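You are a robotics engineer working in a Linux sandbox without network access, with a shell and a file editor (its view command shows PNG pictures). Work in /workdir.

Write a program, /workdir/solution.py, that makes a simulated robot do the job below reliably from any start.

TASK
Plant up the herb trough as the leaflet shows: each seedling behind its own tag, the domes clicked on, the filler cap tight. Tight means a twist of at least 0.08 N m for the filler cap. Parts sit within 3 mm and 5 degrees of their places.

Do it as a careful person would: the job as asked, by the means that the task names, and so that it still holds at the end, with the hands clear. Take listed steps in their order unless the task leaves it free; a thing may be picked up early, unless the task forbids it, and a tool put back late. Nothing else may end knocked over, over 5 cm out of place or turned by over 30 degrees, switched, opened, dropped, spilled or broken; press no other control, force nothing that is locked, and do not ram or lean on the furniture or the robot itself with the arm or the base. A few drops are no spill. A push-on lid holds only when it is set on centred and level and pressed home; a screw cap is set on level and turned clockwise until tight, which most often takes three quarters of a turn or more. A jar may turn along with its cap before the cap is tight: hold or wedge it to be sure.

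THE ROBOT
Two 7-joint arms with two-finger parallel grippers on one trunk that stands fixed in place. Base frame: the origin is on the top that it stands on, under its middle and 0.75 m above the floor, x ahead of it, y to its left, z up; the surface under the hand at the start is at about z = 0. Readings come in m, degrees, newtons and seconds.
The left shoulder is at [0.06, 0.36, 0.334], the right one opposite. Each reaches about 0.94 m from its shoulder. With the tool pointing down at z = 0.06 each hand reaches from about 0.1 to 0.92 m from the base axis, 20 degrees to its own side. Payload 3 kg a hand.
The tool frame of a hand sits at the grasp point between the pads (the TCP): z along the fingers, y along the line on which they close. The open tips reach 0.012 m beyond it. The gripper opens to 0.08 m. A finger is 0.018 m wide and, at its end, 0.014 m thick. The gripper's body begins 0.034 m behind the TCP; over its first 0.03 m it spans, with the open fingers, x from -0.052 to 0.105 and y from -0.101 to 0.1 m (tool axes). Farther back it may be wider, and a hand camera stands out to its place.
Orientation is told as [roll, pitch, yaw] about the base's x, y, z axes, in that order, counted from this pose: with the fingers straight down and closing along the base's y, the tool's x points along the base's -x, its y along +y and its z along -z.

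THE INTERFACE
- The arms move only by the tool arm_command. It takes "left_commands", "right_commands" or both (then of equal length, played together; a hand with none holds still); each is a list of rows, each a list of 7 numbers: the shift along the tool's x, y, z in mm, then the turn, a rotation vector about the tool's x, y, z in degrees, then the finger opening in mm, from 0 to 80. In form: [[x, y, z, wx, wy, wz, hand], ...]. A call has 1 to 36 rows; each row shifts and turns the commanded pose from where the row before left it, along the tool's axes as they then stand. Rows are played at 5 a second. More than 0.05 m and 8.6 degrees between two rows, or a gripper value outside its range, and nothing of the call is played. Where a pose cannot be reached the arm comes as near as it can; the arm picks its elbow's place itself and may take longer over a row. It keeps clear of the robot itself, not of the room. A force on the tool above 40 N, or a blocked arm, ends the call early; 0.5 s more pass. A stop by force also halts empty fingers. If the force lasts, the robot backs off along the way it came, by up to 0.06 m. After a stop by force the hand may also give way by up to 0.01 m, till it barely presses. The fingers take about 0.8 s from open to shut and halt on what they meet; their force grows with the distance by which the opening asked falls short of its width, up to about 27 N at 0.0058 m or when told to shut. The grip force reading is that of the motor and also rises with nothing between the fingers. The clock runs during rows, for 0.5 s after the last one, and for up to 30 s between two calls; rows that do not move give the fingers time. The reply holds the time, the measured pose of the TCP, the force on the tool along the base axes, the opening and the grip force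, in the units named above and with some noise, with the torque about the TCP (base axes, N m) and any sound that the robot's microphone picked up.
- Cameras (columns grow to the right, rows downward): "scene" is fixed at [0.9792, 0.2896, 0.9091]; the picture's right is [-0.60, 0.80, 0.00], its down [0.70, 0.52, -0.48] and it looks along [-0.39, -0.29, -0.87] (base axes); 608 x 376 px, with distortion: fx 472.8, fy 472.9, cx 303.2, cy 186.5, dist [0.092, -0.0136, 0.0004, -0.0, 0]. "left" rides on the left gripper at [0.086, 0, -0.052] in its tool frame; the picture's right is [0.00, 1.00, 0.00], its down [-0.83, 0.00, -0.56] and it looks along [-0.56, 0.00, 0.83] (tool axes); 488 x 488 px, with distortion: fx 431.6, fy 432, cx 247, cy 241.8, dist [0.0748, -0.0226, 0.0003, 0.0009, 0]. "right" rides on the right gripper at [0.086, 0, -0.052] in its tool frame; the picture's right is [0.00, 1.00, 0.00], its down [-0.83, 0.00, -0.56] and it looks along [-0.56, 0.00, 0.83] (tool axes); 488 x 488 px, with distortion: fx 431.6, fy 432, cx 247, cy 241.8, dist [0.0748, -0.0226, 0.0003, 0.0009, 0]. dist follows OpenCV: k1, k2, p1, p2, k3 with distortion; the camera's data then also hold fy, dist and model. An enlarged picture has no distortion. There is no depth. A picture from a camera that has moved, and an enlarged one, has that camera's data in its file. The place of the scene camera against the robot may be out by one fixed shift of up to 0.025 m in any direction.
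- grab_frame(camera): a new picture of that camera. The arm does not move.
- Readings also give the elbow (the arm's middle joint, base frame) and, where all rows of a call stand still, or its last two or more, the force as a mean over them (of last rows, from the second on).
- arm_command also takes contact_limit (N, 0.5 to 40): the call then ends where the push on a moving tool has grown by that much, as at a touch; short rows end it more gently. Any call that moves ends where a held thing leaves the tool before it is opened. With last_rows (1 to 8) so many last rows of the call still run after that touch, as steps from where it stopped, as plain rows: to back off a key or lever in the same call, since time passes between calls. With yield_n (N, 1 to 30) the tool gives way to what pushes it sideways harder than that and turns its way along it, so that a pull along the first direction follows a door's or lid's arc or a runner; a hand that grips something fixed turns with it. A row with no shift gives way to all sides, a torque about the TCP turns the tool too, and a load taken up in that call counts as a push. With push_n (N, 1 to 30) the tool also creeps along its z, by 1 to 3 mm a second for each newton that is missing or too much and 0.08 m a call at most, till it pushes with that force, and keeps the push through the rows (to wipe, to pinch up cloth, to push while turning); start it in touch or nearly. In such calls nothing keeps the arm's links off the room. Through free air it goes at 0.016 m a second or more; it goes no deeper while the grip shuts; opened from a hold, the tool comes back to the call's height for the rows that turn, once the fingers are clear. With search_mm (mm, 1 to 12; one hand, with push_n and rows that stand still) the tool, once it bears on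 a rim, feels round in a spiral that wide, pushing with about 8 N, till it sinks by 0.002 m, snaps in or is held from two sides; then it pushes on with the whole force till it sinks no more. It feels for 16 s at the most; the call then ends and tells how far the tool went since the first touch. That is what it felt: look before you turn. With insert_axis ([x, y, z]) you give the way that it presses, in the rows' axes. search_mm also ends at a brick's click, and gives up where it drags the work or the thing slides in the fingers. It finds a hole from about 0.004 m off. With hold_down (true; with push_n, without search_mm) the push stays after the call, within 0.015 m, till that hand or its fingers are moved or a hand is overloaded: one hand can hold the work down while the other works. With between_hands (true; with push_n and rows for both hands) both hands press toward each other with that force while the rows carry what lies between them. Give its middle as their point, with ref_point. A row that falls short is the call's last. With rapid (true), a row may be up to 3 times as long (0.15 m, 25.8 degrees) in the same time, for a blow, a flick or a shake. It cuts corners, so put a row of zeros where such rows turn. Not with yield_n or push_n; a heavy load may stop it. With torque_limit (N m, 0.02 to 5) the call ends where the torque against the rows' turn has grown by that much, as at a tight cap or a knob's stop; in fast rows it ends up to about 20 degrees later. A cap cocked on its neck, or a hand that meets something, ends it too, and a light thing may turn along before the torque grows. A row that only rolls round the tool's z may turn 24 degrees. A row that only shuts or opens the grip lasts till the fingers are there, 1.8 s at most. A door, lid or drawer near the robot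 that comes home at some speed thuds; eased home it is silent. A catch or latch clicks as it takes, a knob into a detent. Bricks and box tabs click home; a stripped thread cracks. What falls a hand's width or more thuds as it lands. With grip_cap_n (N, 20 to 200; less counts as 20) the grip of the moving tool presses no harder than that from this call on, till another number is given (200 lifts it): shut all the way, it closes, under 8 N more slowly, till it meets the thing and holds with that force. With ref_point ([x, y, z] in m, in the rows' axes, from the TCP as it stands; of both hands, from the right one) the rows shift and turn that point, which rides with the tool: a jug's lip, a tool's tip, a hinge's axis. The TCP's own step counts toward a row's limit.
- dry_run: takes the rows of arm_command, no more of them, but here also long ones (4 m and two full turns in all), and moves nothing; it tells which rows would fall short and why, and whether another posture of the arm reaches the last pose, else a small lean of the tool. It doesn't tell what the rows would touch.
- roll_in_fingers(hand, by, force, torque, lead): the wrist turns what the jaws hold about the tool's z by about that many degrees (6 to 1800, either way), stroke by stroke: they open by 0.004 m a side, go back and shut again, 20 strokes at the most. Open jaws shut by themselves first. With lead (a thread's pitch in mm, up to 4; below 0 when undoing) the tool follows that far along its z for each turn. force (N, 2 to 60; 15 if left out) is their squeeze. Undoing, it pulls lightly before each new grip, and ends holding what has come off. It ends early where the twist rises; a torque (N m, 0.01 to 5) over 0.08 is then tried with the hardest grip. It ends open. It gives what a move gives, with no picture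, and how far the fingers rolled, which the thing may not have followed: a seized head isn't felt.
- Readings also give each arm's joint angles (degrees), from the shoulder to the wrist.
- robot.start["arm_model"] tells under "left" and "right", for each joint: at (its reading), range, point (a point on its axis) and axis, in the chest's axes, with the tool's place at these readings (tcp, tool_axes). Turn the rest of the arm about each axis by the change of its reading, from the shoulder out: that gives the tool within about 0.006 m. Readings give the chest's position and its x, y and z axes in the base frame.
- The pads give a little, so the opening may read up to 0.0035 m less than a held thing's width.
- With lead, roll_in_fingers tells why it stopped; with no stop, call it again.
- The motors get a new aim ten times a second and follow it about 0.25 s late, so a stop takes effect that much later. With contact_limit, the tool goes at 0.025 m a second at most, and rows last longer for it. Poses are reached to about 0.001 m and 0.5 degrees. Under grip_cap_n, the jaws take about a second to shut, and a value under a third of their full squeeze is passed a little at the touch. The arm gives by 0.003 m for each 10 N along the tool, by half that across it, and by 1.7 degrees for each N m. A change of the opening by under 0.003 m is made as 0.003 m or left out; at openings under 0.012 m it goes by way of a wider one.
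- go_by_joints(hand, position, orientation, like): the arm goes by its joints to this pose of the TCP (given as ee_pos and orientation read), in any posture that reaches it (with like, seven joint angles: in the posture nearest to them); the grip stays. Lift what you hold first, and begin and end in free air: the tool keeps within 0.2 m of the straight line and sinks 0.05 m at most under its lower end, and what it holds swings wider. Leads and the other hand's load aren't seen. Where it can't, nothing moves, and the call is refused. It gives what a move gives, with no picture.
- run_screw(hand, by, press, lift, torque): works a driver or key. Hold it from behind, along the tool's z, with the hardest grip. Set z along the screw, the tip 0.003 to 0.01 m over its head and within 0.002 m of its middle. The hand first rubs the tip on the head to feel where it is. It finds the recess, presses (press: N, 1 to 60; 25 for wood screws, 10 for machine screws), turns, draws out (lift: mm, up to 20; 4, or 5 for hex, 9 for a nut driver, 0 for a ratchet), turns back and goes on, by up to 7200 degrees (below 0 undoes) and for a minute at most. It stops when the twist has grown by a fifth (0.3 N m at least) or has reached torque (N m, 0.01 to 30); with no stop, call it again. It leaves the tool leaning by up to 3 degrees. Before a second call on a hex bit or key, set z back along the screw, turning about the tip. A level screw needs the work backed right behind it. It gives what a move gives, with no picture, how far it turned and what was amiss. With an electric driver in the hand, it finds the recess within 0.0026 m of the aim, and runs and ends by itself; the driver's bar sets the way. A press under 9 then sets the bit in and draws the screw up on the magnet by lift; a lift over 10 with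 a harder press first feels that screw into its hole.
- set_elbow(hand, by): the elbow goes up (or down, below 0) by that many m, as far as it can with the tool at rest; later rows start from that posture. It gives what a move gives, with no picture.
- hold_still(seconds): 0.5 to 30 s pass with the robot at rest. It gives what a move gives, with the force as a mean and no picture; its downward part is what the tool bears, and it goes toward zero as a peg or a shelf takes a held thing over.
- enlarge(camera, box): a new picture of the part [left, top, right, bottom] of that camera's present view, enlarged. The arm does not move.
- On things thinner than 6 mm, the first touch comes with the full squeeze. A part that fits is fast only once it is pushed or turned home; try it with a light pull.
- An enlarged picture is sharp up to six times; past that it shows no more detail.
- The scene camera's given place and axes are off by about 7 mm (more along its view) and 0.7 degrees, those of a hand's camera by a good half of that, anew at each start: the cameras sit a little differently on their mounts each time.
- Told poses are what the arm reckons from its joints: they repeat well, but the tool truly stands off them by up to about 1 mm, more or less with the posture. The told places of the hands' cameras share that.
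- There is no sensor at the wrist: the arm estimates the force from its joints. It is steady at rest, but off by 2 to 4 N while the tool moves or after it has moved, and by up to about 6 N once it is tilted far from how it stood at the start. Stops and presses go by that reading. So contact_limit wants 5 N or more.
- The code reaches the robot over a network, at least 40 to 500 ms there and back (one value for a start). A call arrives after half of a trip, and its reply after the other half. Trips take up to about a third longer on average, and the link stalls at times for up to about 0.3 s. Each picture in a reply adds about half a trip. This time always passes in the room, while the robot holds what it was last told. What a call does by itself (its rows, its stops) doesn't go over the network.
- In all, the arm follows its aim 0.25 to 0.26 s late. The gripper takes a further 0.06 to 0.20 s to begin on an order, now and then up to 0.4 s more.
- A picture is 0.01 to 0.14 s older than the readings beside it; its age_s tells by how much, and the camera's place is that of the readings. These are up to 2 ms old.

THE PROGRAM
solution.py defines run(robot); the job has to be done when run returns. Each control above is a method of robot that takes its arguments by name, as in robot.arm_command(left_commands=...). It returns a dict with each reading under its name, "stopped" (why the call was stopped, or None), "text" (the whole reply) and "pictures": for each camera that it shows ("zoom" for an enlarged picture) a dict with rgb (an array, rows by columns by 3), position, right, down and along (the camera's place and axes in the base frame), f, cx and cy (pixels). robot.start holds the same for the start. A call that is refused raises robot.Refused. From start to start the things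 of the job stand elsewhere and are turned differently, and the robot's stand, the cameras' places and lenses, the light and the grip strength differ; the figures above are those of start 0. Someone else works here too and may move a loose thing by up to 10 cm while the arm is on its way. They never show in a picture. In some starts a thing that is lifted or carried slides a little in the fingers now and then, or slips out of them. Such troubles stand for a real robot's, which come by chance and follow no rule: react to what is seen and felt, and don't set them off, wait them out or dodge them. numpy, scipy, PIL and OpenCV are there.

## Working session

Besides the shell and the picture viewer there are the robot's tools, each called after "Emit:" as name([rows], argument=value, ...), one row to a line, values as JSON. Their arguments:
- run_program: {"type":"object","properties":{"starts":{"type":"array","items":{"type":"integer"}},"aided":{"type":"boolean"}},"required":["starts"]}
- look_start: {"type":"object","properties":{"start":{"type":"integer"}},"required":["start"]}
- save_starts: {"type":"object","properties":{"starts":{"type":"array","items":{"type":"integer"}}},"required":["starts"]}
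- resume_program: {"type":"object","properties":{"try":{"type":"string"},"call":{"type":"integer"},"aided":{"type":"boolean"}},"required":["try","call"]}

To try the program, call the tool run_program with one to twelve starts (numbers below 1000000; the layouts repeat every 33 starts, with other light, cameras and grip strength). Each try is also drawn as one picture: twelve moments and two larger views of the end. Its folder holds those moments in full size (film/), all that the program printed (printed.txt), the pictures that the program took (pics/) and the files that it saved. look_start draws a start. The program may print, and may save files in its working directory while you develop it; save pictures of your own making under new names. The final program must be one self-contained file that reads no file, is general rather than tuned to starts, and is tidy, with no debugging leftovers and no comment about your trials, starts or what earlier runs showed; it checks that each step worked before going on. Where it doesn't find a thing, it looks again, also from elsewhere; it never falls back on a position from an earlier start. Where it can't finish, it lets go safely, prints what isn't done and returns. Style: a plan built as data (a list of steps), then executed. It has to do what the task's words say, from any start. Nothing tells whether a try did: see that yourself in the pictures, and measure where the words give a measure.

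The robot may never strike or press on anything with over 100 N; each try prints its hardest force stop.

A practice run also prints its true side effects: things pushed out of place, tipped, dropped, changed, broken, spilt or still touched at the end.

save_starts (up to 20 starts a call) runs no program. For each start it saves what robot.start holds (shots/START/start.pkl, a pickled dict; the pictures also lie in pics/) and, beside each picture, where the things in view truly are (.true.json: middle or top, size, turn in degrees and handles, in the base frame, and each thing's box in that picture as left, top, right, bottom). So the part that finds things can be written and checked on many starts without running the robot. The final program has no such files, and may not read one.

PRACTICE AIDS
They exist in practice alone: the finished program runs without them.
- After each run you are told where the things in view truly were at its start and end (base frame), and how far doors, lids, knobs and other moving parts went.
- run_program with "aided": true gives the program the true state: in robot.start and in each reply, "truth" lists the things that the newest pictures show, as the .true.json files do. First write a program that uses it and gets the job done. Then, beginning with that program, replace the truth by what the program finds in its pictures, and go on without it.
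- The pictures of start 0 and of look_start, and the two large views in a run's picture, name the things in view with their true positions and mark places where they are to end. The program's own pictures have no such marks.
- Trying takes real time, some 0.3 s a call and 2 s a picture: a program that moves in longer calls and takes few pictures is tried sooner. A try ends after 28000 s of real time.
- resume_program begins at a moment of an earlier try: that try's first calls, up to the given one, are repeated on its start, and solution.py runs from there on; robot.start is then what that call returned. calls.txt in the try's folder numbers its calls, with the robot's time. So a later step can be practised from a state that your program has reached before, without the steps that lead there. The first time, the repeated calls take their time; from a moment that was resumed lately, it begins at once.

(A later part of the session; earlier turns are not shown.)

```bash
cd /workdir && wc -l src/*.py && cat build.sh && cat src/a_head.py && cat src/b_shapes.py
```

```text
  133 src/a_head.py
  174 src/b_shapes.py
  631 src/c_vision.py
  226 src/d_arm.py
  778 src/e_job.py
 1942 total
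#!/bin/sh
# ./build.sh [dev]
cd /workdir
cat src/a_head.py src/b_shapes.py src/c_vision.py src/d_arm.py src/e_job.py > solution.py
[ "$1" = dev ] && cat dev_wrap.py $2 >> solution.py
python -m py_compile solution.py && wc -l solution.py
"""Plants up the herb trough: deck, filler cap, pots, seedlings, tags, domes.

Lengths are in mm, angles in degrees, poses are 4 x 4 matrices in the base frame.
Things are found by colour and located by fitting their edges in the hand cameras' pictures.
"""
import itertools
from contextlib import suppress
from dataclasses import dataclass, field
from functools import cached_property

import cv2
import numpy as np
from scipy.ndimage import gaussian_filter1d
from scipy.spatial import ConvexHull, KDTree
from scipy.spatial.distance import cdist
from scipy.spatial.transform import Rotation


class Trouble(Exception):
    """A step did not go as it should."""


class Stuck(Trouble):
    """A part did not go into its seat, and is still held."""


class Strayed(Stuck):
    """The trough is not where it was."""


class OutOfReach(Trouble):
    """No hand can take a thing in the way that was asked."""


# ---------------------------------------------------------------- geometry

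inv = np.linalg.inv
norm = np.linalg.norm
DOWN = np.diag([-1.0, 1.0, -1.0, 1.0])


def shift(x=0.0, y=0.0, z=0.0):
    pose = np.eye(4)
    pose[:3, 3] = x, y, z
    return pose


def turn(x=0.0, y=0.0, z=0.0):
    pose = np.eye(4)
    pose[:3, :3] = cv2.Rodrigues(np.radians([float(x), float(y), float(z)]))[0]
    return pose


def turn_of(pose):
    return Rotation.from_matrix(pose[:3, :3]).as_rotvec(degrees=True)


def carry(pose, points):
    return np.asarray(points, float) @ pose[:3, :3].T + pose[:3, 3]


def nudged(pose, step):
    """The pose shifted by step[:3] and turned about its own origin by step[3:]."""
    result = turn(*step[3:]) @ pose
    result[:3, 3] = pose[:3, 3] + step[:3]
    return result


def at_height(pose, z):
    return shift(z=z - pose[2, 3]) @ pose


def wrapped(angle):
    return (angle + 180.0) % 360.0 - 180.0


def heading(vector):
    return float(np.degrees(np.arctan2(vector[1], vector[0])))


def tilt_of(pose):
    return float(np.degrees(np.arccos(np.clip(pose[2, 2], -1, 1))))


def swing_between(a, b):
    """The angle between the z axes of two poses."""
    return tilt_of(inv(a) @ b)


def lean_and_yaw(pose):
    """Splits an orientation into a yaw and the lean (a rotation vector) that follows it."""
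    axis = np.array([-pose[1, 2], pose[0, 2] + 1e-12, 0.0])
    lean = axis / norm(axis) * tilt_of(pose)
    return lean, heading((turn(*-lean) @ pose)[:, 0])


def yaw_of(pose):
    return lean_and_yaw(pose)[1]


def upright(pose):
    return shift(*pose[:3, 3]) @ turn(z=yaw_of(pose))


def apart(a, b):
    """Distance between two poses as seen from above."""
    return float(norm(a[:2, 3] - b[:2, 3]))


def ring(radius, z, x=0.0, y=0.0, count=36):
    angles = np.linspace(0, 2 * np.pi, count, endpoint=False)
    return np.c_[x + radius * np.cos(angles), y + radius * np.sin(angles), np.full(count, z)]


def lathe(*profile, x=0.0, y=0.0):
    return np.vstack([ring(radius, z, x, y, 48) for radius, z in profile])


def box(xs, ys, zs):
    return np.array(list(itertools.product(xs, ys, zs)), float)


def frame(x, y, half_x, half_y, z):
    return np.array([[x - half_x, y - half_y, z], [x + half_x, y - half_y, z],
                     [x + half_x, y + half_y, z], [x - half_x, y + half_y, z]], float)


def both_ways(*angles):
    return tuple(sorted({way * angle for angle in angles for way in (1, -1)}))


def span(low, high, step):
    return np.linspace(low, high, int(np.ceil((high - low) / step)) + 1)


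# ---------------------------------------------------------------- shapes

def tint(usual, other=None):
    """Weights of log red, green and blue whose sum drops by about 1 across a thing's outline.

    The other weights serve where the thing stands before a quite different background.
    """
    return np.array([usual, other or usual], float)


WHITE = tint((0.6, 0.3, 0.6))
DARK = tint((-0.6, -0.4, -0.2))
PEAT = tint((-1.0, -0.3, 0.0), (3.0, -1.0, -1.7))
TEAL = tint((-1.2, 0.4, 0.8))
BLUE = tint((-1.0, -0.3, 1.3))
GLASS = tint((-6.0, 1.5, 0.7))
MINT = tint((-2.5, 4.0, -1.5), (-1.0, 2.0, 0.0))
GREEN = tint((-1.5, 2.0, -0.5))
YELLOW = tint((0.0, 2.0, -1.6))
PURPLE = tint((0.0, -2.0, 1.7))


class Solid:
    """A convex piece of a thing; with a tint, its silhouette is looked for in pictures."""

    def __init__(self, points, tint=None):
        hull = ConvexHull(points)
        self.points, self.tint = points[hull.vertices], tint
        self.faces = np.unique(hull.equations.round(4), axis=0)
        self.triangles = points[hull.simplices]

    def entry(self, eye, points, margin):
        """Where each sight line enters, in mm beyond its point; infinite where it misses."""
        lines = points - eye
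        rate = lines @ self.faces[:, :3].T + 1e-9
        share = (margin - self.faces[:, :3] @ eye - self.faces[:, 3]) / rate
        enter = np.where(rate < 0, share, 0).max(axis=1)
        leave = np.where(rate > 0, share, np.inf).min(axis=1)
        return np.where(enter < leave, (enter - 1) * norm(lines, axis=1), np.inf)

    def skin(self, spacing):
        """Points spread over the surface."""
        found = []
        for a, b, c in self.triangles:
            shares = span(0, 1, spacing / max(norm(b - a), norm(c - a)))
            u, v = (grid.ravel() for grid in np.meshgrid(shares, shares))
            found.append((a + np.outer(u, b - a) + np.outer(v, c - a))[u + v < 1.001])
        found = np.vstack(found)
        return found[np.unique((found / spacing).round(), axis=0, return_index=True)[1]]


@dataclass
class Loop:
    """A closed edge, with the tint inside it."""
    points: np.ndarray
    tint: np.ndarray
    wall: float = 0.0  # depth of the wall that drops from it: outside it, or (below 0) inside
    owner: Solid = None


@dataclass(eq=False)
class Shape:
    """The form and look of one kind of thing, about its own origin with z up."""
    solids: list  # the first one bears its paint
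    marks: list = field(default_factory=list)  # edges other than silhouettes
    fallen: np.ndarray = field(default_factory=lambda: turn(x=90))  # how it lies on its side

    def __post_init__(self):
        self.corners = np.vstack([solid.points for solid in self.solids])
        self.middle = (self.corners.min(axis=0) + self.corners.max(axis=0)) / 2
        self.radius = norm(self.corners - self.middle, axis=1).max()

    def lowest(self, pose):
        return carry(pose, self.corners)[:, 2].min()

    def laid(self, pose, ground):
        """The pose moved up or down until the shape touches that level."""
        return shift(z=ground - self.lowest(pose)) @ pose

    @cached_property
    def skin(self):
        return np.vstack([solid.skin(max(3.0, self.radius / 25)) for solid in self.solids])


HOLES = {"basil": -90.0, "chive": -20.0, "red kale": 50.0}
HOLE_Y, SOCKET_Y, NECK_X = 8.0, -38.0, 108.0
DECK_LEVEL = 60.0

TROUGH = Shape([Solid(np.vstack([box((-136, 136), (-52, 52), (0, 62)),
                                 box((-138, 138), (-52, 52), (2, 60)),
                                 box((-136, 136), (-54, 54), (2, 60))]), TEAL)])
LEAFLET = Shape([Solid(np.vstack([frame(0, 0, 210, 96, 0), frame(0, 0, 210, 2, 265)]), WHITE)])
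DECK = Shape(
    [Solid(box((-132, 132), (-48, 48), (-4, 0))), Solid(box((12.5, 17.5), (-12, 28), (0, 18))),
     Solid(lathe((11, 0), (11, 10.2), x=NECK_X, y=HOLE_Y)),
     *(Solid(box((x - 7.5, x + 7.5), (-43, -33), (0, 8))) for x in HOLES.values())],
    [Loop(frame(0, 0, 132, 48, 0), WHITE, 4), Loop(ring(7.85, 10.2, NECK_X, HOLE_Y), -WHITE, -4),
     *(Loop(ring(21.6, 0, x, HOLE_Y), -WHITE, -4) for x in HOLES.values()),
     *(Loop(frame(x, SOCKET_Y, 4.5, 2, 8), -WHITE, -4) for x in HOLES.values())])
CAP = Shape([Solid(lathe((14.6, 0), (14.6, 16)), BLUE)])
POT = Shape([Solid(lathe((28.4, 39.7), (28.4, 42.2)), DARK),
             Solid(lathe((25.2, 42.2), (23.7, 53)), DARK),
             Solid(lathe((16, 0), (21.3, 39.7)), DARK)],
            [Loop(ring(19.5, 53), 3 * DARK, -2)], turn(x=73))
SEEDLING = Shape([Solid(lathe((6, 37), (13, 50), (12, 63))),
                  Solid(lathe((13.5, 0), (16.5, 6), (16.5, 37)), PEAT)])
DOME = Shape([Solid(lathe((6.75, 69.4), (6.75, 82.6)), MINT),
              Solid(lathe((25.8, 8), (27.6, 49), (25, 59), (18.2, 65.5), (6.9, 69.4)), GLASS),
              Solid(lathe((27.6, 0), (28.1, 1), (28.1, 8)), GLASS)])
PINCHED = Shape([Solid(solid.points * (1, 0.93, 1), solid.tint) for solid in SEEDLING.solids])
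KNOB = Shape([Solid(lathe((6.9, 69.4), (6.9, 82.6)), MINT)])  # what shows clearly of a held dome
RACK = Shape([Solid(box((-10, 10), (-8, 8), (-1, 18)))])


def tag_shape(colour, *more):
    faces = (-1.4, 1.4)
    plate = np.vstack([box((-20, 20), faces, (19.3, 37)), box((-19, 19), faces, (18.3, 38))])
    return Shape([Solid(plate, colour), Solid(box((-4, 4), faces, (0, 18.3)), colour), *more])


# A paint is a range of log(red / green), log(blue / green) and lightness against the picture's.
PAINTS = {
    "white": ((-0.14, -0.2, 0.12), (0.13, 0.12, 3)), "paper": ((-0.14, -0.19, -0.4), (0.1, 0.1, 3)),
    "teal": ((-2, -0.2, -3), (-0.12, 0.25, 3)), "blue": ((-2, 0.12, -3), (-0.08, 2, 3)),
    "black": ((-0.12, -0.2, -3), (0.1, 0.1, -0.3)), "mint": ((-0.4, -0.36, 0.15), (0.0, 0.03, 3)),
    "green": ((-2, -3, -3), (-0.3, -0.45, 3)), "olive": ((-0.33, -3, -3), (-0.03, -0.5, 3)),
    "purple": ((0.15, 0.12, -3), (2, 2, 3)), "yellow": ((-0.08, -3, -0.6), (0.36, -0.7, 3)),
    "lime": ((-2, -3, -3), (-0.12, -0.35, 3)), "wood": ((0.03, -1.2, -0.5), (0.7, -0.1, 0.6)),
    "peat": ((0.04, -0.3, -3), (0.35, 0.04, -0.35)),
    "glass": ((-0.08, -0.3, -0.25), (0.08, -0.07, 0.25)),
}


@dataclass(eq=False)
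class Kind:
    """What a sort of thing looks like."""
    name: str
    shape: Shape
    paint: str
    level: float  # height on the thing at which its paint shows
    patch: float = 0.0  # radius of that patch of paint; none for the large oblong things
    standing: Shape = None  # its shape where it stands in a rack

    @property
    def small(self):
        return self.patch > 0

    def mark(self, pose):
        """Where its paint shows."""
        return carry(pose, [0, 0, self.level])


KINDS = {kind.name: kind for kind in [
    Kind("trough", TROUGH, "teal", 62), Kind("deck", DECK, "white", 0),
    Kind("leaflet", LEAFLET, "paper", 0), Kind("filler cap", CAP, "blue", 12, 15),
    Kind("pot", POT, "black", 42, 28), Kind("dome", DOME, "mint", 77, 7),
    *(Kind(f"{herb} seedling", SEEDLING, paint, 52, 12)
      for herb, paint in zip(HOLES, ("green", "olive", "purple"))),
    *(Kind(f"{herb} tag", tag_shape(colour), paint, 32, 12, tag_shape(colour, *RACK.solids))
      for herb, paint, colour in zip(HOLES, ("lime", "yellow", "purple"), (GREEN, YELLOW, PURPLE))),
]}
# A fallen seedling or dome may show its body alone.
BODIES = {SEEDLING: Kind("plug", SEEDLING, "peat", 18, 18),
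          DOME: Kind("bell", DOME, "glass", 33, 28)}


@dataclass(eq=False)
class Thing:
    kind: Kind
    shape: Shape
    pose: np.ndarray = None  # None while it is not known where the thing is
    state: str = "loose"  # or "held", "seated" or "fixed"
```

```bash
cd /workdir; ls runs | tail -40
```

```text
057_start2058
057_start226621
057_start233130
057_start481157
057_start5901
057_start667818
057_start668320
057_start836673
057_start942416
058_start179463
058_start180155
058_start215208
058_start221590
058_start312945
058_start339302
058_start583220
058_start676732
058_start733100
058_start943524
058_start947499
059_start157690
059_start179608
059_start196555
059_start213015
059_start23456
059_start323225
059_start390718
059_start414533
059_start448792
059_start746936
059_start966602
060_start414533
061_start414533
062_start414533
063_start1
063_start10
063_start16
063_start3
063_start6
063_start7
```

```bash
cd /workdir && sed -n 1,330p src/c_vision.py
```

```text
# ---------------------------------------------------------------- pictures

def camera_pose(picture):
    pose = shift(*(1000 * np.asarray(picture["position"])))
    axes = np.column_stack([picture["right"], picture["down"], picture["along"]])
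    pose[:3, :3] = Rotation.from_matrix(axes).as_matrix()
    return pose


def sampled(image, pixels):
    """The image's values at a table of pixel positions."""
    return cv2.remap(image, pixels.astype(np.float32), None, cv2.INTER_LINEAR,
                     borderMode=cv2.BORDER_REPLICATE)


class View:
    """One picture of a hand camera."""

    def __init__(self, picture, trim, fingers):
        self.picture, self.fingers = picture, fingers
        self.rgb = picture["rgb"].astype(np.float32) + 12
        self.log = np.log(self.rgb)
        self.told = camera_pose(picture)
        self.pose = self.told @ trim
        self.eye = self.pose[:3, 3]
        self.slopes = {}

    def project(self, points, camera=None):
        local = carry(inv(self.pose if camera is None else camera), points)
        x, y = np.clip(local[:, :2] / np.maximum(local[:, 2:], 1.0), -9, 9).T
        lens = self.picture
        k1, k2, p1, p2, k3 = lens.get("dist", np.zeros(5))
        r2 = np.minimum(x * x + y * y, 1.0)
        bulge = 1 + r2 * (k1 + r2 * (k2 + r2 * k3)) + 2 * p1 * y + 2 * p2 * x
        return np.c_[lens["cx"] + lens["f"] * (x * bulge + p2 * r2),
                     lens["cy"] + lens.get("fy", lens["f"]) * (y * bulge + p1 * r2)]

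    def onto(self, pixels, height):
        """The points at that height which show at these pixels."""
        lens = self.picture
        flat = (np.reshape(pixels, (-1, 1, 2)) - (lens["cx"], lens["cy"])) / lens["f"]
        flat = cv2.undistortPoints(flat, np.eye(3), lens.get("dist"))[:, 0]
        lines = np.c_[flat, np.ones(len(flat))] @ self.pose[:3, :3].T
        return self.eye + lines * (height - self.eye[2]) / np.minimum(lines[:, 2:], -0.05)

    @cached_property
    def colours(self):
        """Each pixel's paint values; the wood's yellow tells how washed out the picture is."""
        soft = cv2.GaussianBlur(self.log, (0, 0), 0.8)
        hues, light = soft[..., ::2] - soft[..., 1:2], soft.mean(axis=2)
        vividness = np.clip(np.percentile(hues[..., 1], 15) / -0.4, 0.7, 1.1)
        return np.dstack([hues / vividness, light - np.median(light)])

    def painted(self, paint):
        """1 where the picture has that paint, else 0."""
        return cv2.inRange(self.colours, *np.array(PAINTS[paint], float)) & 1

    def scale(self, point):
        """Pixels for each mm at that point."""
        return self.picture["f"] / max(carry(inv(self.pose), point)[2], 60.0)

    def off_axis(self, point):
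        x, y, z = carry(inv(self.pose), point)
        return heading((z, np.hypot(x, y)))

    def shows(self, points, others=()):
        """Which points lie in the picture, hidden neither by the fingers nor by other things."""
        pixels = self.project(points)
        free = ((pixels > 4) & (pixels < np.array(self.rgb.shape[1::-1]) - 5)).all(axis=1)
        for finger in self.fingers:
            free &= finger.entry(self.eye, points, 0.0) > 0
        for other in others:
            back = inv(other.pose)
            eye, local = carry(back, self.eye), carry(back, points)
            lines = (local - eye) / norm(local - eye, axis=1, keepdims=True)
            near = norm(np.cross(lines, other.shape.middle - eye), axis=1) < other.shape.radius
            for solid in other.shape.solids if near.any() else ():
                free[near] &= solid.entry(eye, local[near], 1.5) > -5
        return free

    def bareness(self, points):
        """How far round each of these points on the ground there is nothing but plain wood."""
        plain = self.painted("wood") & (np.hypot(*self.slope(2)).max(axis=2) < 0.16)
        plain[[0, -1]] = plain[:, [0, -1]] = 0
        rooms = sampled(cv2.distanceTransform(plain, cv2.DIST_L2, 3), self.project(points)[None])[0]
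        return rooms * self.eye[2] / self.picture["f"]

    def slope(self, blur):
        """Steps of the log colours across columns and rows, at that blur."""
        if blur not in self.slopes:
            soft = cv2.GaussianBlur(self.log, (0, 0), blur) * 2.5 * np.hypot(blur, 1)
            self.slopes[blur] = [np.gradient(soft, axis=a).astype(np.float32) for a in (1, 0)]
        return self.slopes[blur]


class Outline:
    """Points along the edges that a shape at some pose should show in a view."""

    def __init__(self, view, shape, pose, others):
        self.view, self.scale = view, view.scale(carry(pose, shape.middle))
        loops = list(shape.marks)
        for solid in shape.solids:
            if solid.tint is not None:
                pixels = view.project(carry(pose, solid.points)).astype(np.float32)
                rim = cv2.convexHull(pixels, returnPoints=False).ravel()
                loops.append(Loop(solid.points[rim], solid.tint, owner=solid))
        spacing = np.clip(shape.radius * self.scale / 22, 2.0, 7.0)
        parts = [self.along(shape, pose, spacing / (3 if loop.tint is MINT else 1), loop)
                 for loop in loops]
        points, normals, tints, doubts = (np.concatenate(column) for column in zip(*parts))
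        shown = view.shows(carry(pose, points), others)
        self.seen = float(shown.sum() / max(len(shown), 1))
        self.points, self.normals, self.tints = points[shown], normals[shown], tints[shown]
        self.doubts = doubts[shown]
        self.pixels = view.project(carry(pose, self.points))
        self.found, self.contrast = self.pixels, np.zeros(len(self.points))

    def along(self, shape, pose, spacing, loop):
        """Points on a loop, with outward normals, tints and the width of wall seen beside them."""
        def project(points):
            return self.view.project(carry(pose, points))

        pixels = project(loop.points)
        sides = np.roll(pixels, -1, axis=0) - pixels
        edges = np.roll(loop.points, -1, axis=0) - loop.points
        lengths = np.minimum(norm(sides, axis=1), 2 * self.scale * norm(edges, axis=1)) + 1e-6
        stations = np.interp(np.arange(spacing / 2, lengths.sum(), spacing),
                             np.r_[0, lengths.cumsum()], np.arange(len(pixels) + 1))
        index = stations.astype(int)
        points = loop.points[index] + (stations - index)[:, None] * edges[index]
        ahead = project(points + 1e-3 * edges[index]) - project(points)
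        sense = np.sign(np.sum(pixels[:, 0] * sides[:, 1] - pixels[:, 1] * sides[:, 0]))
        normals = sense * ahead[:, ::-1] * (1, -1) / (norm(ahead, axis=1, keepdims=True) + 1e-12)
        wall = project(points - (0, 0, loop.wall)) - project(points)
        doubts = np.sum(wall * normals, axis=1).clip(0, None) / self.scale
        if loop.tint is GLASS:
            doubts += 0.4
        eye, free = carry(inv(pose), self.view.eye), np.ones(len(points), bool)
        for solid in shape.solids:
            if solid is not loop.owner:
                entry = solid.entry(eye, points, -0.2)
                free &= np.isinf(entry) if solid.tint is loop.tint else entry > 0
        return points[free], normals[free], np.tile(loop.tint, (free.sum(), 1, 1)), doubts[free]

    def slide(self, reach):
        """Matches the outline as a whole, at its best shift within that many mm."""
        if len(self.points) < 8:
            return 0.0
        blur = int(np.ceil(reach * self.scale / 9))
        steps = np.arange(-9, 10) * reach * self.scale / 9
        shifts = np.array([s for s in itertools.product(steps, steps) if norm(s) <= steps[-1]])
        drops = 0
        for slope, normal in zip(self.view.slope(blur), self.normals.T):
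            values = sampled(slope, self.pixels[:, None] + shifts)
            drops = drops - values @ (self.tints * normal[:, None, None]).swapaxes(1, 2)
        merits = np.tanh(2 * np.maximum(drops[..., 0], drops[..., 1])).clip(-0.3, None).mean(axis=0)
        self.found = self.pixels + shifts[merits.argmax()]
        self.contrast = np.ones(len(self.points))
        return float(merits.max())

    def snap(self, reach):
        """Matches each point to the best edge within that many mm across the outline."""
        reach = max(2.0, reach * self.scale)
        across = np.arange(-2 * int(reach + 4), 2 * int(reach + 4) + 1) / 2
        grid = self.pixels[:, None] + across[:, None] * self.normals[:, None]
        sideways = (self.normals[:, ::-1] * (1, -1))[:, None]
        colours = sum(sampled(self.view.rgb, grid + k * sideways) for k in (-1, 0, 1))
        slopes = gaussian_filter1d(colours, 2, axis=1, order=1) / colours.mean(1, keepdims=True)
        drops = (-7 * slopes @ self.tints.swapaxes(1, 2)).max(axis=2)
        before, here, after = drops[:, :-2], drops[:, 1:-1], drops[:, 2:]
        across = across[1:-1]
        peaks = (here > before) & (here >= after) & (here > 0) & (abs(across) <= reach)
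        merits = peaks * np.tanh(2 * here) * np.exp(-(across / reach) ** 2)
        best = np.arange(len(here)), merits.argmax(axis=1)
        bend = np.minimum(before - 2 * here + after, -1e-6)
        offsets = np.where(peaks, across + (before - after) / bend / 4, 0)[best]
        self.found = self.pixels + offsets[:, None] * self.normals
        self.contrast = (peaks * here)[best]

    def misses(self, pose, camera=None):
        """How far each point lies from its match, in mm."""
        pixels = self.view.project(carry(pose, self.points), camera)
        return np.sum((pixels - self.found) * self.normals, axis=1) / self.scale

    def weights(self, misses, reach):
        """Weak and stray matches count less, and one outline counts like a dozen measurements."""
        trust = np.clip(self.contrast / 0.4, 0, 1) ** 2
        trust = trust / (1 + (misses / max(reach / 3, 0.6 / self.scale)) ** 2)
        noise = 0.1 + 0.15 / self.scale + self.doubts / 2
        return np.sqrt(trust * 12 / max(len(trust), 60)) / noise

    def agreement(self, pose, camera=None):
        """The share of the outline that lies on a clear edge, with all its sides counted alike."""
        close = abs(self.misses(pose, camera)) < 0.4 + 0.7 / self.scale + self.doubts
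        sides = np.round(np.arctan2(*self.normals.T) * 4 / np.pi).astype(int) % 8
        shares = 1 / (np.bincount(sides)[sides] + len(sides) / 10)
        return float(np.average(close * np.clip(self.contrast / 0.2 - 0.6, 0, 1), weights=shares))


def leeway(position, angle, axes=np.eye(4), pivot=(0, 0, 0)):
    """Weighs a pose's change: how far its pivot may be off along and about each of the axes."""
    sigmas = np.r_[np.broadcast_to(position, 3), np.broadcast_to(angle, 3)]
    lever = np.eye(6)
    lever[:3, 3:] = np.radians(np.cross(np.eye(3), pivot)).T
    return np.kron(np.eye(2), axes[:3, :3].T) @ lever / sigmas[:, None]


def descend(outlines, misses, reach, prior, start, rounds):
    """Robust Gauss-Newton steps on misses(outline, x), with x drawn toward zero by the prior."""
    x = np.array(start, float)
    for _ in range(rounds):
        rows, values = [prior], [prior @ x]
        for outline in outlines:
            now = misses(outline, x)
            rates = [(misses(outline, x + 0.01 * axis) - now) / 0.01 for axis in np.eye(len(x))]
            weights = outline.weights(now, reach)
            rows.append((rates * weights).T)
            values.append(now * weights)
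        x -= np.linalg.lstsq(np.vstack(rows), np.concatenate(values), rcond=None)[0]
    return x


@dataclass
class Sighting:
    shape: Shape
    pose: np.ndarray
    outline: Outline
    score: float = 0.0


def score_of(sighting):
    return sighting.score


def fit(view, shape, guess, prior, others=(), reach=0.0, more_views=()):
    """The pose near the guess at which the shape's edges lie best on those in the pictures."""
    def misses(outline, step):
        return outline.misses(nudged(guess, step))

    x, pose = np.zeros(6), guess
    stages = [(Outline.slide, reach, 9 * reach)] if reach else []
    stages += [(Outline.snap, mm, mm) for mm in (3.0, 2.0, 1.2, 0.8)]
    for match, within, tolerance in stages:
        outlines = [Outline(each, shape, pose, others) for each in (view, *more_views)]
        shown = [outline for outline in outlines if len(outline.points) >= 8]
        if not shown:
            return Sighting(shape, guess, outlines[0])
        for outline in shown:
            match(outline, within)
        x = descend(shown, misses, tolerance, prior, x, 3)
        pose = nudged(guess, x)
    score = np.average([outline.agreement(pose) for outline in shown],
                       weights=[outline.seen for outline in shown])
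    return Sighting(shape, pose, shown[0], float(score))


def fit_afresh(view, shape, guess, prior, others, reach):
    """The best fit from several depths, for a guess that may be well off."""
    ray = (guess[:3, 3] - view.eye) / norm(guess[:3, 3] - view.eye)
    roughs = [fit(view, shape, shift(*depth * ray) @ guess, prior, others, reach)
              for depth in ((0, -9, 9) if shape.radius > 100 else (0,))]
    return max((fit(view, shape, rough.pose, prior, others) for rough in roughs), key=score_of)


def fit_from_all_sides(views, shape, guess, others):
    """The best fit to several pictures, for a guess whose height and turn may be well off."""
    def promise(pose):
        return sum(Outline(view, shape, pose, others).slide(reach) for view in views)

    def refined(pose, within):
        return fit(views[0], shape, pose, leeway(20, 20), others, within, views[1:])

    centred, sightings = guess @ shift(*shape.middle), []
    slight_turns = box(both_ways(0, 22), both_ways(0, 22), (0,))
    any_turns = Rotation.random(300, 0).as_rotvec(degrees=True)
    any_heights = np.arange(14, -10 - shape.lowest(guess).clip(5, None), -14)
    for reach, ups, turns in ((4, both_ways(0, 9, 18), slight_turns), (7, any_heights, any_turns)):
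        starts = [nudged(centred, (0, 0, up, *angles)) @ shift(*-shape.middle)
                  for up in ups for angles in turns]
        sightings += [refined(refined(pose, reach).pose, 0.0)
                      for pose in sorted(starts, key=promise)[-5:]]
        if max(map(score_of, sightings)) > 0.7:
            break
    return max(sightings, key=score_of)


def ends_told_apart(views, pose):
    """A cap's pose the right way round: its open end shows a rim round a darker hollow."""
    view = max(views, key=lambda view: abs(view.pose[:, 2] @ pose[:, 2]))
    height, top_is_near = 2 * CAP.middle[2], carry(inv(pose), view.eye)[2] > 0
    rings = [carry(pose, ring(radius, height * top_is_near)) for radius in (12.8, 8)]
    rim, middle = sampled(view.log, np.array([view.project(points) for points in rings]))
    hollow = np.median(abs(rim - middle)) > 0.3
    return pose @ shift(z=height) @ turn(x=180) if hollow == top_is_near else pose


def camera_trim(sightings):
    """The camera's offset from its told place, and the pose, that best explain the sightings."""
    def misses(outline, x):
        return outline.misses(nudged(first, x[:6]), outline.view.told @ nudged(np.eye(4), x[6:]))

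    outlines, first = [sighting.outline for sighting in sightings], sightings[0].pose
    x, prior = np.zeros(12), np.diag(1 / np.array([30] * 6 + [4, 4, 8] + [0.5] * 3))
    for reach in (100, 3, 1):
        x = descend(outlines, misses, reach, prior, x, 4)
    pose, trim = nudged(first, x[:6]), nudged(np.eye(4), x[6:])
    if min(outline.agreement(pose, outline.view.told @ trim) for outline in outlines) < 0.55:
        raise Trouble("the views of the deck do not agree")
    return trim, pose


# ---------------------------------------------------------------- finding things

FLOOR = 5.0  # height of the trays' floors above the table
PLUMB = 5.0  # a thing that seems to lean by less than this stands straight
GRID = box(range(250, 760, 10), range(-700, 700, 10), (FLOOR,))


def aloft(shape, pose):
    """Whether a thing rests on other things rather than on the ground."""
    return shape is DECK or shape.lowest(pose) > 17


def middle_of(thing):
    return carry(thing.pose, thing.shape.middle)


def askew(thing):
```

```bash
cd /workdir && sed -n 331,640p src/c_vision.py
```

```text
    """Whether a small thing rests in any way other than upright on the ground."""
    return thing.kind.small and (tilt_of(thing.pose) > PLUMB or aloft(thing.shape, thing.pose))


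def over_trough(point, trough):
    return trough is not None and all(abs(carry(inv(trough), point)[:2]) < (145, 60))


def rested(shape, pose):
    """The pose set straight if it nearly is, and moved until the thing touches the ground."""
    if aloft(shape, pose):
        return pose
    ground = 0.0 if shape is TROUGH else FLOOR
    return shape.laid(upright(pose) if tilt_of(pose) < PLUMB else pose, ground)


def resting_leeway(shape, pose):
    """How a loose thing may be placed, given the way in which it rests."""
    if shape is TROUGH:
        return leeway((15, 15, 3), (0.1, 0.1, 10))
    if aloft(shape, pose):
        return leeway(20, 8)
    if tilt_of(pose) > PLUMB:
        return leeway((15, 15, 4), (7, 7, 15))
    return leeway((15, 15, 0.15 if RACK.solids[0] in shape.solids else 3), (0.7, 0.7, 10))


def oblong_guesses(view, kind, base):
    """Poses at that height which put a corner of the thing on a corner of an area of its paint."""
    scale = view.picture["f"] / (view.eye[2] - base - kind.level)
    mask = cv2.morphologyEx(view.painted(kind.paint), cv2.MORPH_OPEN, np.ones((3, 3)))
    mask = cv2.morphologyEx(mask, cv2.MORPH_CLOSE, np.ones((5, 5)))
    half = kind.shape.corners.max(axis=0)
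    for contour in cv2.findContours(mask, cv2.RETR_EXTERNAL, cv2.CHAIN_APPROX_SIMPLE)[0]:
        if cv2.contourArea(cv2.convexHull(contour)) < 6000 * scale ** 2:
            continue
        corners = view.onto(cv2.approxPolyDP(contour, 3, True), base + kind.level)
        guesses = []
        for a, b in zip(corners, np.roll(corners, -1, axis=0)):
            for quarter in range(4) if norm(b - a) > 60 else ():
                along, across = half[quarter % 2], half[1 - quarter % 2]
                guesses += [(kind.shape, shift(*end[:2], base) @ turn(z=heading(b - a))
                             @ shift(way * along, across) @ turn(z=90 * quarter))
                            for end, way in ((a, 1), (b, -1))]
        yield guesses


def patches(view, kind):
    """The pixels at the most striking patches of the kind's paint."""
    size = kind.patch * view.picture["f"] / (view.eye[2] - kind.level)
    mask = view.painted(kind.paint).astype(np.float32)
    bumps = cv2.GaussianBlur(mask, (0, 0), 0.7 * size) - cv2.GaussianBlur(mask, (0, 0), 1.6 * size)
    highest = cv2.dilate(bumps, np.ones((int(2 * size),) * 2))
    peaks = np.argwhere((bumps > 0.03) & (bumps == highest))
    edges = cv2.GaussianBlur(np.hypot(*view.slope(2)).max(axis=2), (0, 0), size)
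    return [peak[::-1] for peak in sorted(map(tuple, peaks),
                                          key=lambda peak: -bumps[peak] * edges[peak] ** 2)[:10]]


def usual_rests(kind):
    """The shapes and poses in which a small thing may stand or lie on the table."""
    shape = kind.shape
    lying = [(shape, shape.laid(turn(z=yaw) @ shape.fallen, FLOOR)) for yaw in range(0, 360, 20)]
    if kind.standing:
        return [(kind.standing, shift(z=6) @ turn(z=yaw)) for yaw in range(0, 180, 15)] + lying
    return [(shape, shift(z=FLOOR))] + lying


def tumbled_rests(kind, ground):
    """Likewise for a thing that has fallen to that level, where it may lean or sit in a hole."""
    shape, spins = kind.shape, range(0, 180, 45 if kind.standing else 180)
    turns = [turn(z=yaw) @ turn(x=tilt) @ turn(z=spin)
             for tilt in (12, *range(0, 181, 30)) for spin in spins
             for yaw in span(0, 340, 20 / max(np.sin(np.radians(tilt)), 0.1))]
    return [(shape, shape.laid(pose, ground - sunk)) for pose in turns
            for sunk, steepest in ((0, 181), (12, 31), (38, 1))
            if tilt_of(pose) < steepest and sunk < ground]


def patch_guesses(view, kind, others, trough):
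    """For each patch of the thing's paint, the ways in which it could rest there."""
    def possible(shape, pose):
        if aloft(shape, pose):
            return over_trough(kind.mark(pose), trough)
        return shape is not kind.standing or all(apart(pose, rack.pose) < 15 for rack in racks)

    racks = [other for other in others if other.shape is RACK and other.kind is kind]
    grounds = () if trough is None else (FLOOR, DECK_LEVEL + 3)
    ways = [usual_rests(kind), *(tumbled_rests(kind, ground) for ground in grounds)]
    for pixel, rests in itertools.product(patches(view, kind), ways):
        guesses = []
        for shape, rest in rests:
            mark = view.onto(pixel, kind.mark(rest)[2])
            pose = shift(*(mark[0] - kind.mark(rest))) @ rest
            if possible(shape, pose) and view.shows(mark, others)[0]:
                guesses.append((shape, pose))
        yield guesses


def clash(sighting, kind, other):
    """Whether a known thing takes up the place of a new sighting."""
    if other.shape is RACK and other.kind is kind:
        return False
    if aloft(sighting.shape, sighting.pose) and (other.state == "seated" or other.shape is TROUGH):
        marks = kind.mark(sighting.pose) - other.kind.mark(other.pose)
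        middles = middle_of(sighting) - middle_of(other)
        return other.kind.small and min(norm(marks), norm(middles)) < 21
    for a, b in ((sighting, other), (other, sighting)):
        middle = carry(inv(b.pose) @ a.pose, a.shape.middle) - b.shape.middle
        if np.all(abs(middle) < b.shape.corners.max(axis=0) - b.shape.middle + 4):
            return sighting.shape is not TROUGH or other.state != "seated"
    return False


def paint_share(view, pose, solid, paint):
    """How much of a solid at that pose shows that paint."""
    pixels = view.project(carry(pose, solid.points))
    area = np.zeros(view.rgb.shape[:2], np.uint8)
    cv2.fillConvexPoly(area, cv2.convexHull(pixels.round().astype(np.int32)), 1)
    return float((area & view.painted(paint)).sum() / max(area.sum(), 1))


def own_paint(view, pose, kind):
    """How much of the part that should bear the kind's paint does so."""
    return paint_share(view, pose, kind.shape.solids[0], kind.paint)


def bears_paint(view, pose, kind):
    """Whether enough of its paint shows for a thing of that kind to be there."""
    least = 0.04 if kind.shape in (TROUGH, DECK) else 0.1
    body = BODIES.get(kind.shape) if tilt_of(pose) > 45 else None
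    if body and paint_share(view, pose, body.shape.solids[1], body.paint) > 0.4:
        least = 0.01 if kind.shape is SEEDLING else 0.0
    return own_paint(view, pose, kind) >= least


def credit(sighting, kind):
    """How much speaks for a new sighting; 0 if it is not to be believed."""
    outline, view = sighting.outline, sighting.outline.view
    clear = outline.normals[outline.contrast > 0.2]
    cornered = np.linalg.eigvalsh(clear.T @ clear)[0] > (1.5 if kind.standing else 4)
    if kind.small:
        seen = 0.55 if sighting.score > 0.9 else 0.75
    else:
        seen = 0.1 if kind.shape is LEAFLET else 0.45
    if sighting.score < 0.62 or outline.seen < seen or not (
            cornered and bears_paint(view, sighting.pose, kind)):
        return 0.0
    return sighting.score + 0.3 * outline.seen + 0.5 * np.sqrt(own_paint(view, sighting.pose, kind))


def search(view, kind, others, trough=None):
    """Believable sightings of that kind in a picture taken from above, with their credit.

    Given the trough's pose, the thing may have tumbled, also onto the trough.
    """
    def promise(guess):
        outline = Outline(view, *guess, ())
        return outline.slide(reach) * min(1.0, 0.5 + outline.seen)

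    if kind.small:
        reach, groups = 9.0, list(patch_guesses(view, kind, others, trough))
        if kind.shape in BODIES and trough is not None:
            groups += patch_guesses(view, BODIES[kind.shape], others, trough)
    else:
        reach, bases = 14.0, [20 if kind.shape is DECK else 0]
        if kind.shape is DECK and trough is not None:
            bases.append(DECK_LEVEL + 5)
        groups = [group for base in bases for group in oblong_guesses(view, kind, base)]
    found = []
    for guesses in groups:
        tries = []
        for shape, pose in sorted(guesses, key=promise)[-3:]:
            pose = fit(view, shape, pose, resting_leeway(shape, pose), others, reach).pose
            tries.append(fit(view, shape, pose, resting_leeway(shape, pose), others))
        found += [(credit(sighting, kind), kind, sighting) for sighting in tries]
    return [entry for entry in found if entry[0]]


class Scene:
    """What is known of the things on the table."""

    def __init__(self):
        self.things = [Thing(kind, kind.shape) for kind in KINDS.values()
                       for _ in range(len(HOLES) if kind.name in ("pot", "dome") else 1)]
        self.trough, self.deck, self.leaflet = self.things[:3]
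        self.sites = {}  # where each thing was first found; the table reaches at least that far
        self.bareness = np.zeros(len(GRID))  # how far round each point the ground is flat
        self.phantoms = []  # where the thing in demand only seemed to be

    def known(self, *but):
        return [thing for thing in self.things if thing.pose is not None and thing not in but]

    def missing(self):
        return [thing for thing in self.things if thing.pose is None]

    def obstacles(self, *but):
        return np.vstack([np.empty((0, 3))] + [carry(thing.pose, thing.shape.skin)
                                               for thing in self.known(*but)])

    def move_deck(self, pose):
        """Notes the deck's pose; once seated, it takes along the trough and all that is seated."""
        if self.deck.state == "seated":
            for rider in self.known(self.deck):
                if rider.state == "seated":
                    rider.pose = pose @ inv(self.deck.pose) @ rider.pose
            self.trough.pose, self.trough.state = pose @ shift(z=-DECK_LEVEL), "seated"
        self.deck.pose = pose

    def vacate(self, thing):
        """Notes the rack that a tag leaves behind as it is picked up."""
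        if thing.shape is thing.kind.standing:
            self.things.append(Thing(thing.kind, RACK, thing.pose, "fixed"))
            thing.shape = thing.kind.shape

    def free_spots(self, thing):
        """Places on bare ground, well apart, where the thing could be put; the roomiest first."""
        hull = cv2.convexHull(np.float32(list(self.sites.values())))
        around = self.obstacles(thing)
        rooms = [((norm((around - spot)[:, :2], axis=1) - around[:, 2] / 3).min(), *spot)
                 for spot in GRID[self.bareness > 38]
                 if spot[0] > 330 and cv2.pointPolygonTest(hull, spot[:2], False) > 0]
        spots = []
        for room, *spot in sorted(rooms, reverse=True):
            if room > 30 and all(apart(shift(*spot), other) > 55 for other in [thing.pose, *spots]):
                spots.append(shift(*spot))
        return spots

    def free_ways(self, thing):
        """Shifts that would slide the thing onto bare ground; first the short, roomy ones across
        its axis, last those that brush along a wall or a rim."""
        middle, walls, ways = middle_of(thing), KDTree(self.obstacles(thing)), []
        core = middle + 0.8 * (carry(thing.pose, thing.shape.skin) - middle)
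        directions = carry(turn(z=yaw_of(self.trough.pose)), ring(1, 0, count=24))
        for length, direction in itertools.product((25, 50, 90, 140, 200), directions):
            steps = np.outer(span(15, length, 8), direction)
            ground = self.bareness[cdist(middle + steps, GRID).argmin(axis=1)]
            if ground[-1] >= 28 and walls.query(core + steps[::2, None])[0].min() > 2:
                ways.append((max(9 - ground.min(), 0), length, abs(direction @ thing.pose[:3, 2]),
                             *steps[-1]))
        return [np.array(way[3:]) for way in sorted(ways) if way[0] < 7]

    def follow(self, view, thing):
        """Looks for a thing just where it was last seen, and round that place."""
        others = () if thing.state == "held" else self.known(thing)
        unmoved = fit_afresh(view, thing.shape, thing.pose, leeway(2, 1.5), others, reach=6)
        if thing.state == "held" and unmoved.score > 0.55:
            return unmoved
        guess = rested(thing.shape, thing.pose)
        moved = fit_afresh(view, thing.shape, guess, resting_leeway(thing.shape, guess), others, 14)
        return unmoved if unmoved.score > moved.score + (-0.12 if askew(thing) else 0.05) else moved

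    def take_in(self, *views):
        """Checks on the loose things in these pictures, finds missing and moved ones, and gives
        all that it saw."""
        loose = [thing for thing in self.known(self.leaflet) if thing.state == "loose"]
        seen, gone = set(), set()
        for view in views:
            self.bareness = np.maximum(self.bareness, view.bareness(GRID))
            for thing in loose:
                sighting = self.follow(view, thing)
                in_view = sighting.outline.seen > 0.75
                if (in_view or thing.kind.small) and credit(sighting, thing.kind):
                    thing.pose = sighting.pose
                    seen.add(thing)
                elif in_view:
                    gone.add(thing)
        unsure = [thing for thing in loose if thing not in seen and (
            thing in gone or thing.kind.small and any(apart(thing.pose, view.pose) < 300
                                                      for view in views))]
        for small in (False, True):
            wanted = [thing for thing in self.missing() + unsure if thing.kind.small == small]
            seen |= self.find(views, wanted, gone - seen)
        for thing, view in itertools.product(gone - seen, views):
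            if thing.pose is not None and view.off_axis(thing.pose[:3, 3]) < 20:
                thing.pose = None
        return seen

    def find(self, views, wanted, gone):
        """Gives new sightings to the wanted things, of which some have left their places."""
        def doubt(thing):
            if thing.pose is None:
                return 0
            return 1 if thing in gone else apart(thing.pose, sighting.pose)

        entries, found = [], set()
        lost = {thing.kind for thing in self.sites if thing.pose is None or thing in gone}
        for kind, view in itertools.product(KINDS.values(), views):
            if any(thing.kind is kind for thing in wanted):
                trough = self.trough.pose if kind in lost else None
                entries += search(view, kind, self.known(*gone), trough)
        for _, kind, sighting in sorted(entries, key=lambda entry: -entry[0]):
            thing = min((thing for thing in wanted if thing.kind is kind and thing not in found),
                        key=doubt, default=None)
            disproved = any(norm(middle_of(sighting) - place) < 20 for place in self.phantoms)
            if thing and doubt(thing) < 130 and not disproved and not any(
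                    clash(sighting, kind, other) for other in self.known(thing, *(gone - found))):
                thing.shape, thing.pose = sighting.shape, sighting.pose
                found.add(thing)
                self.sites.setdefault(thing, thing.pose[:2, 3])
        return found
```

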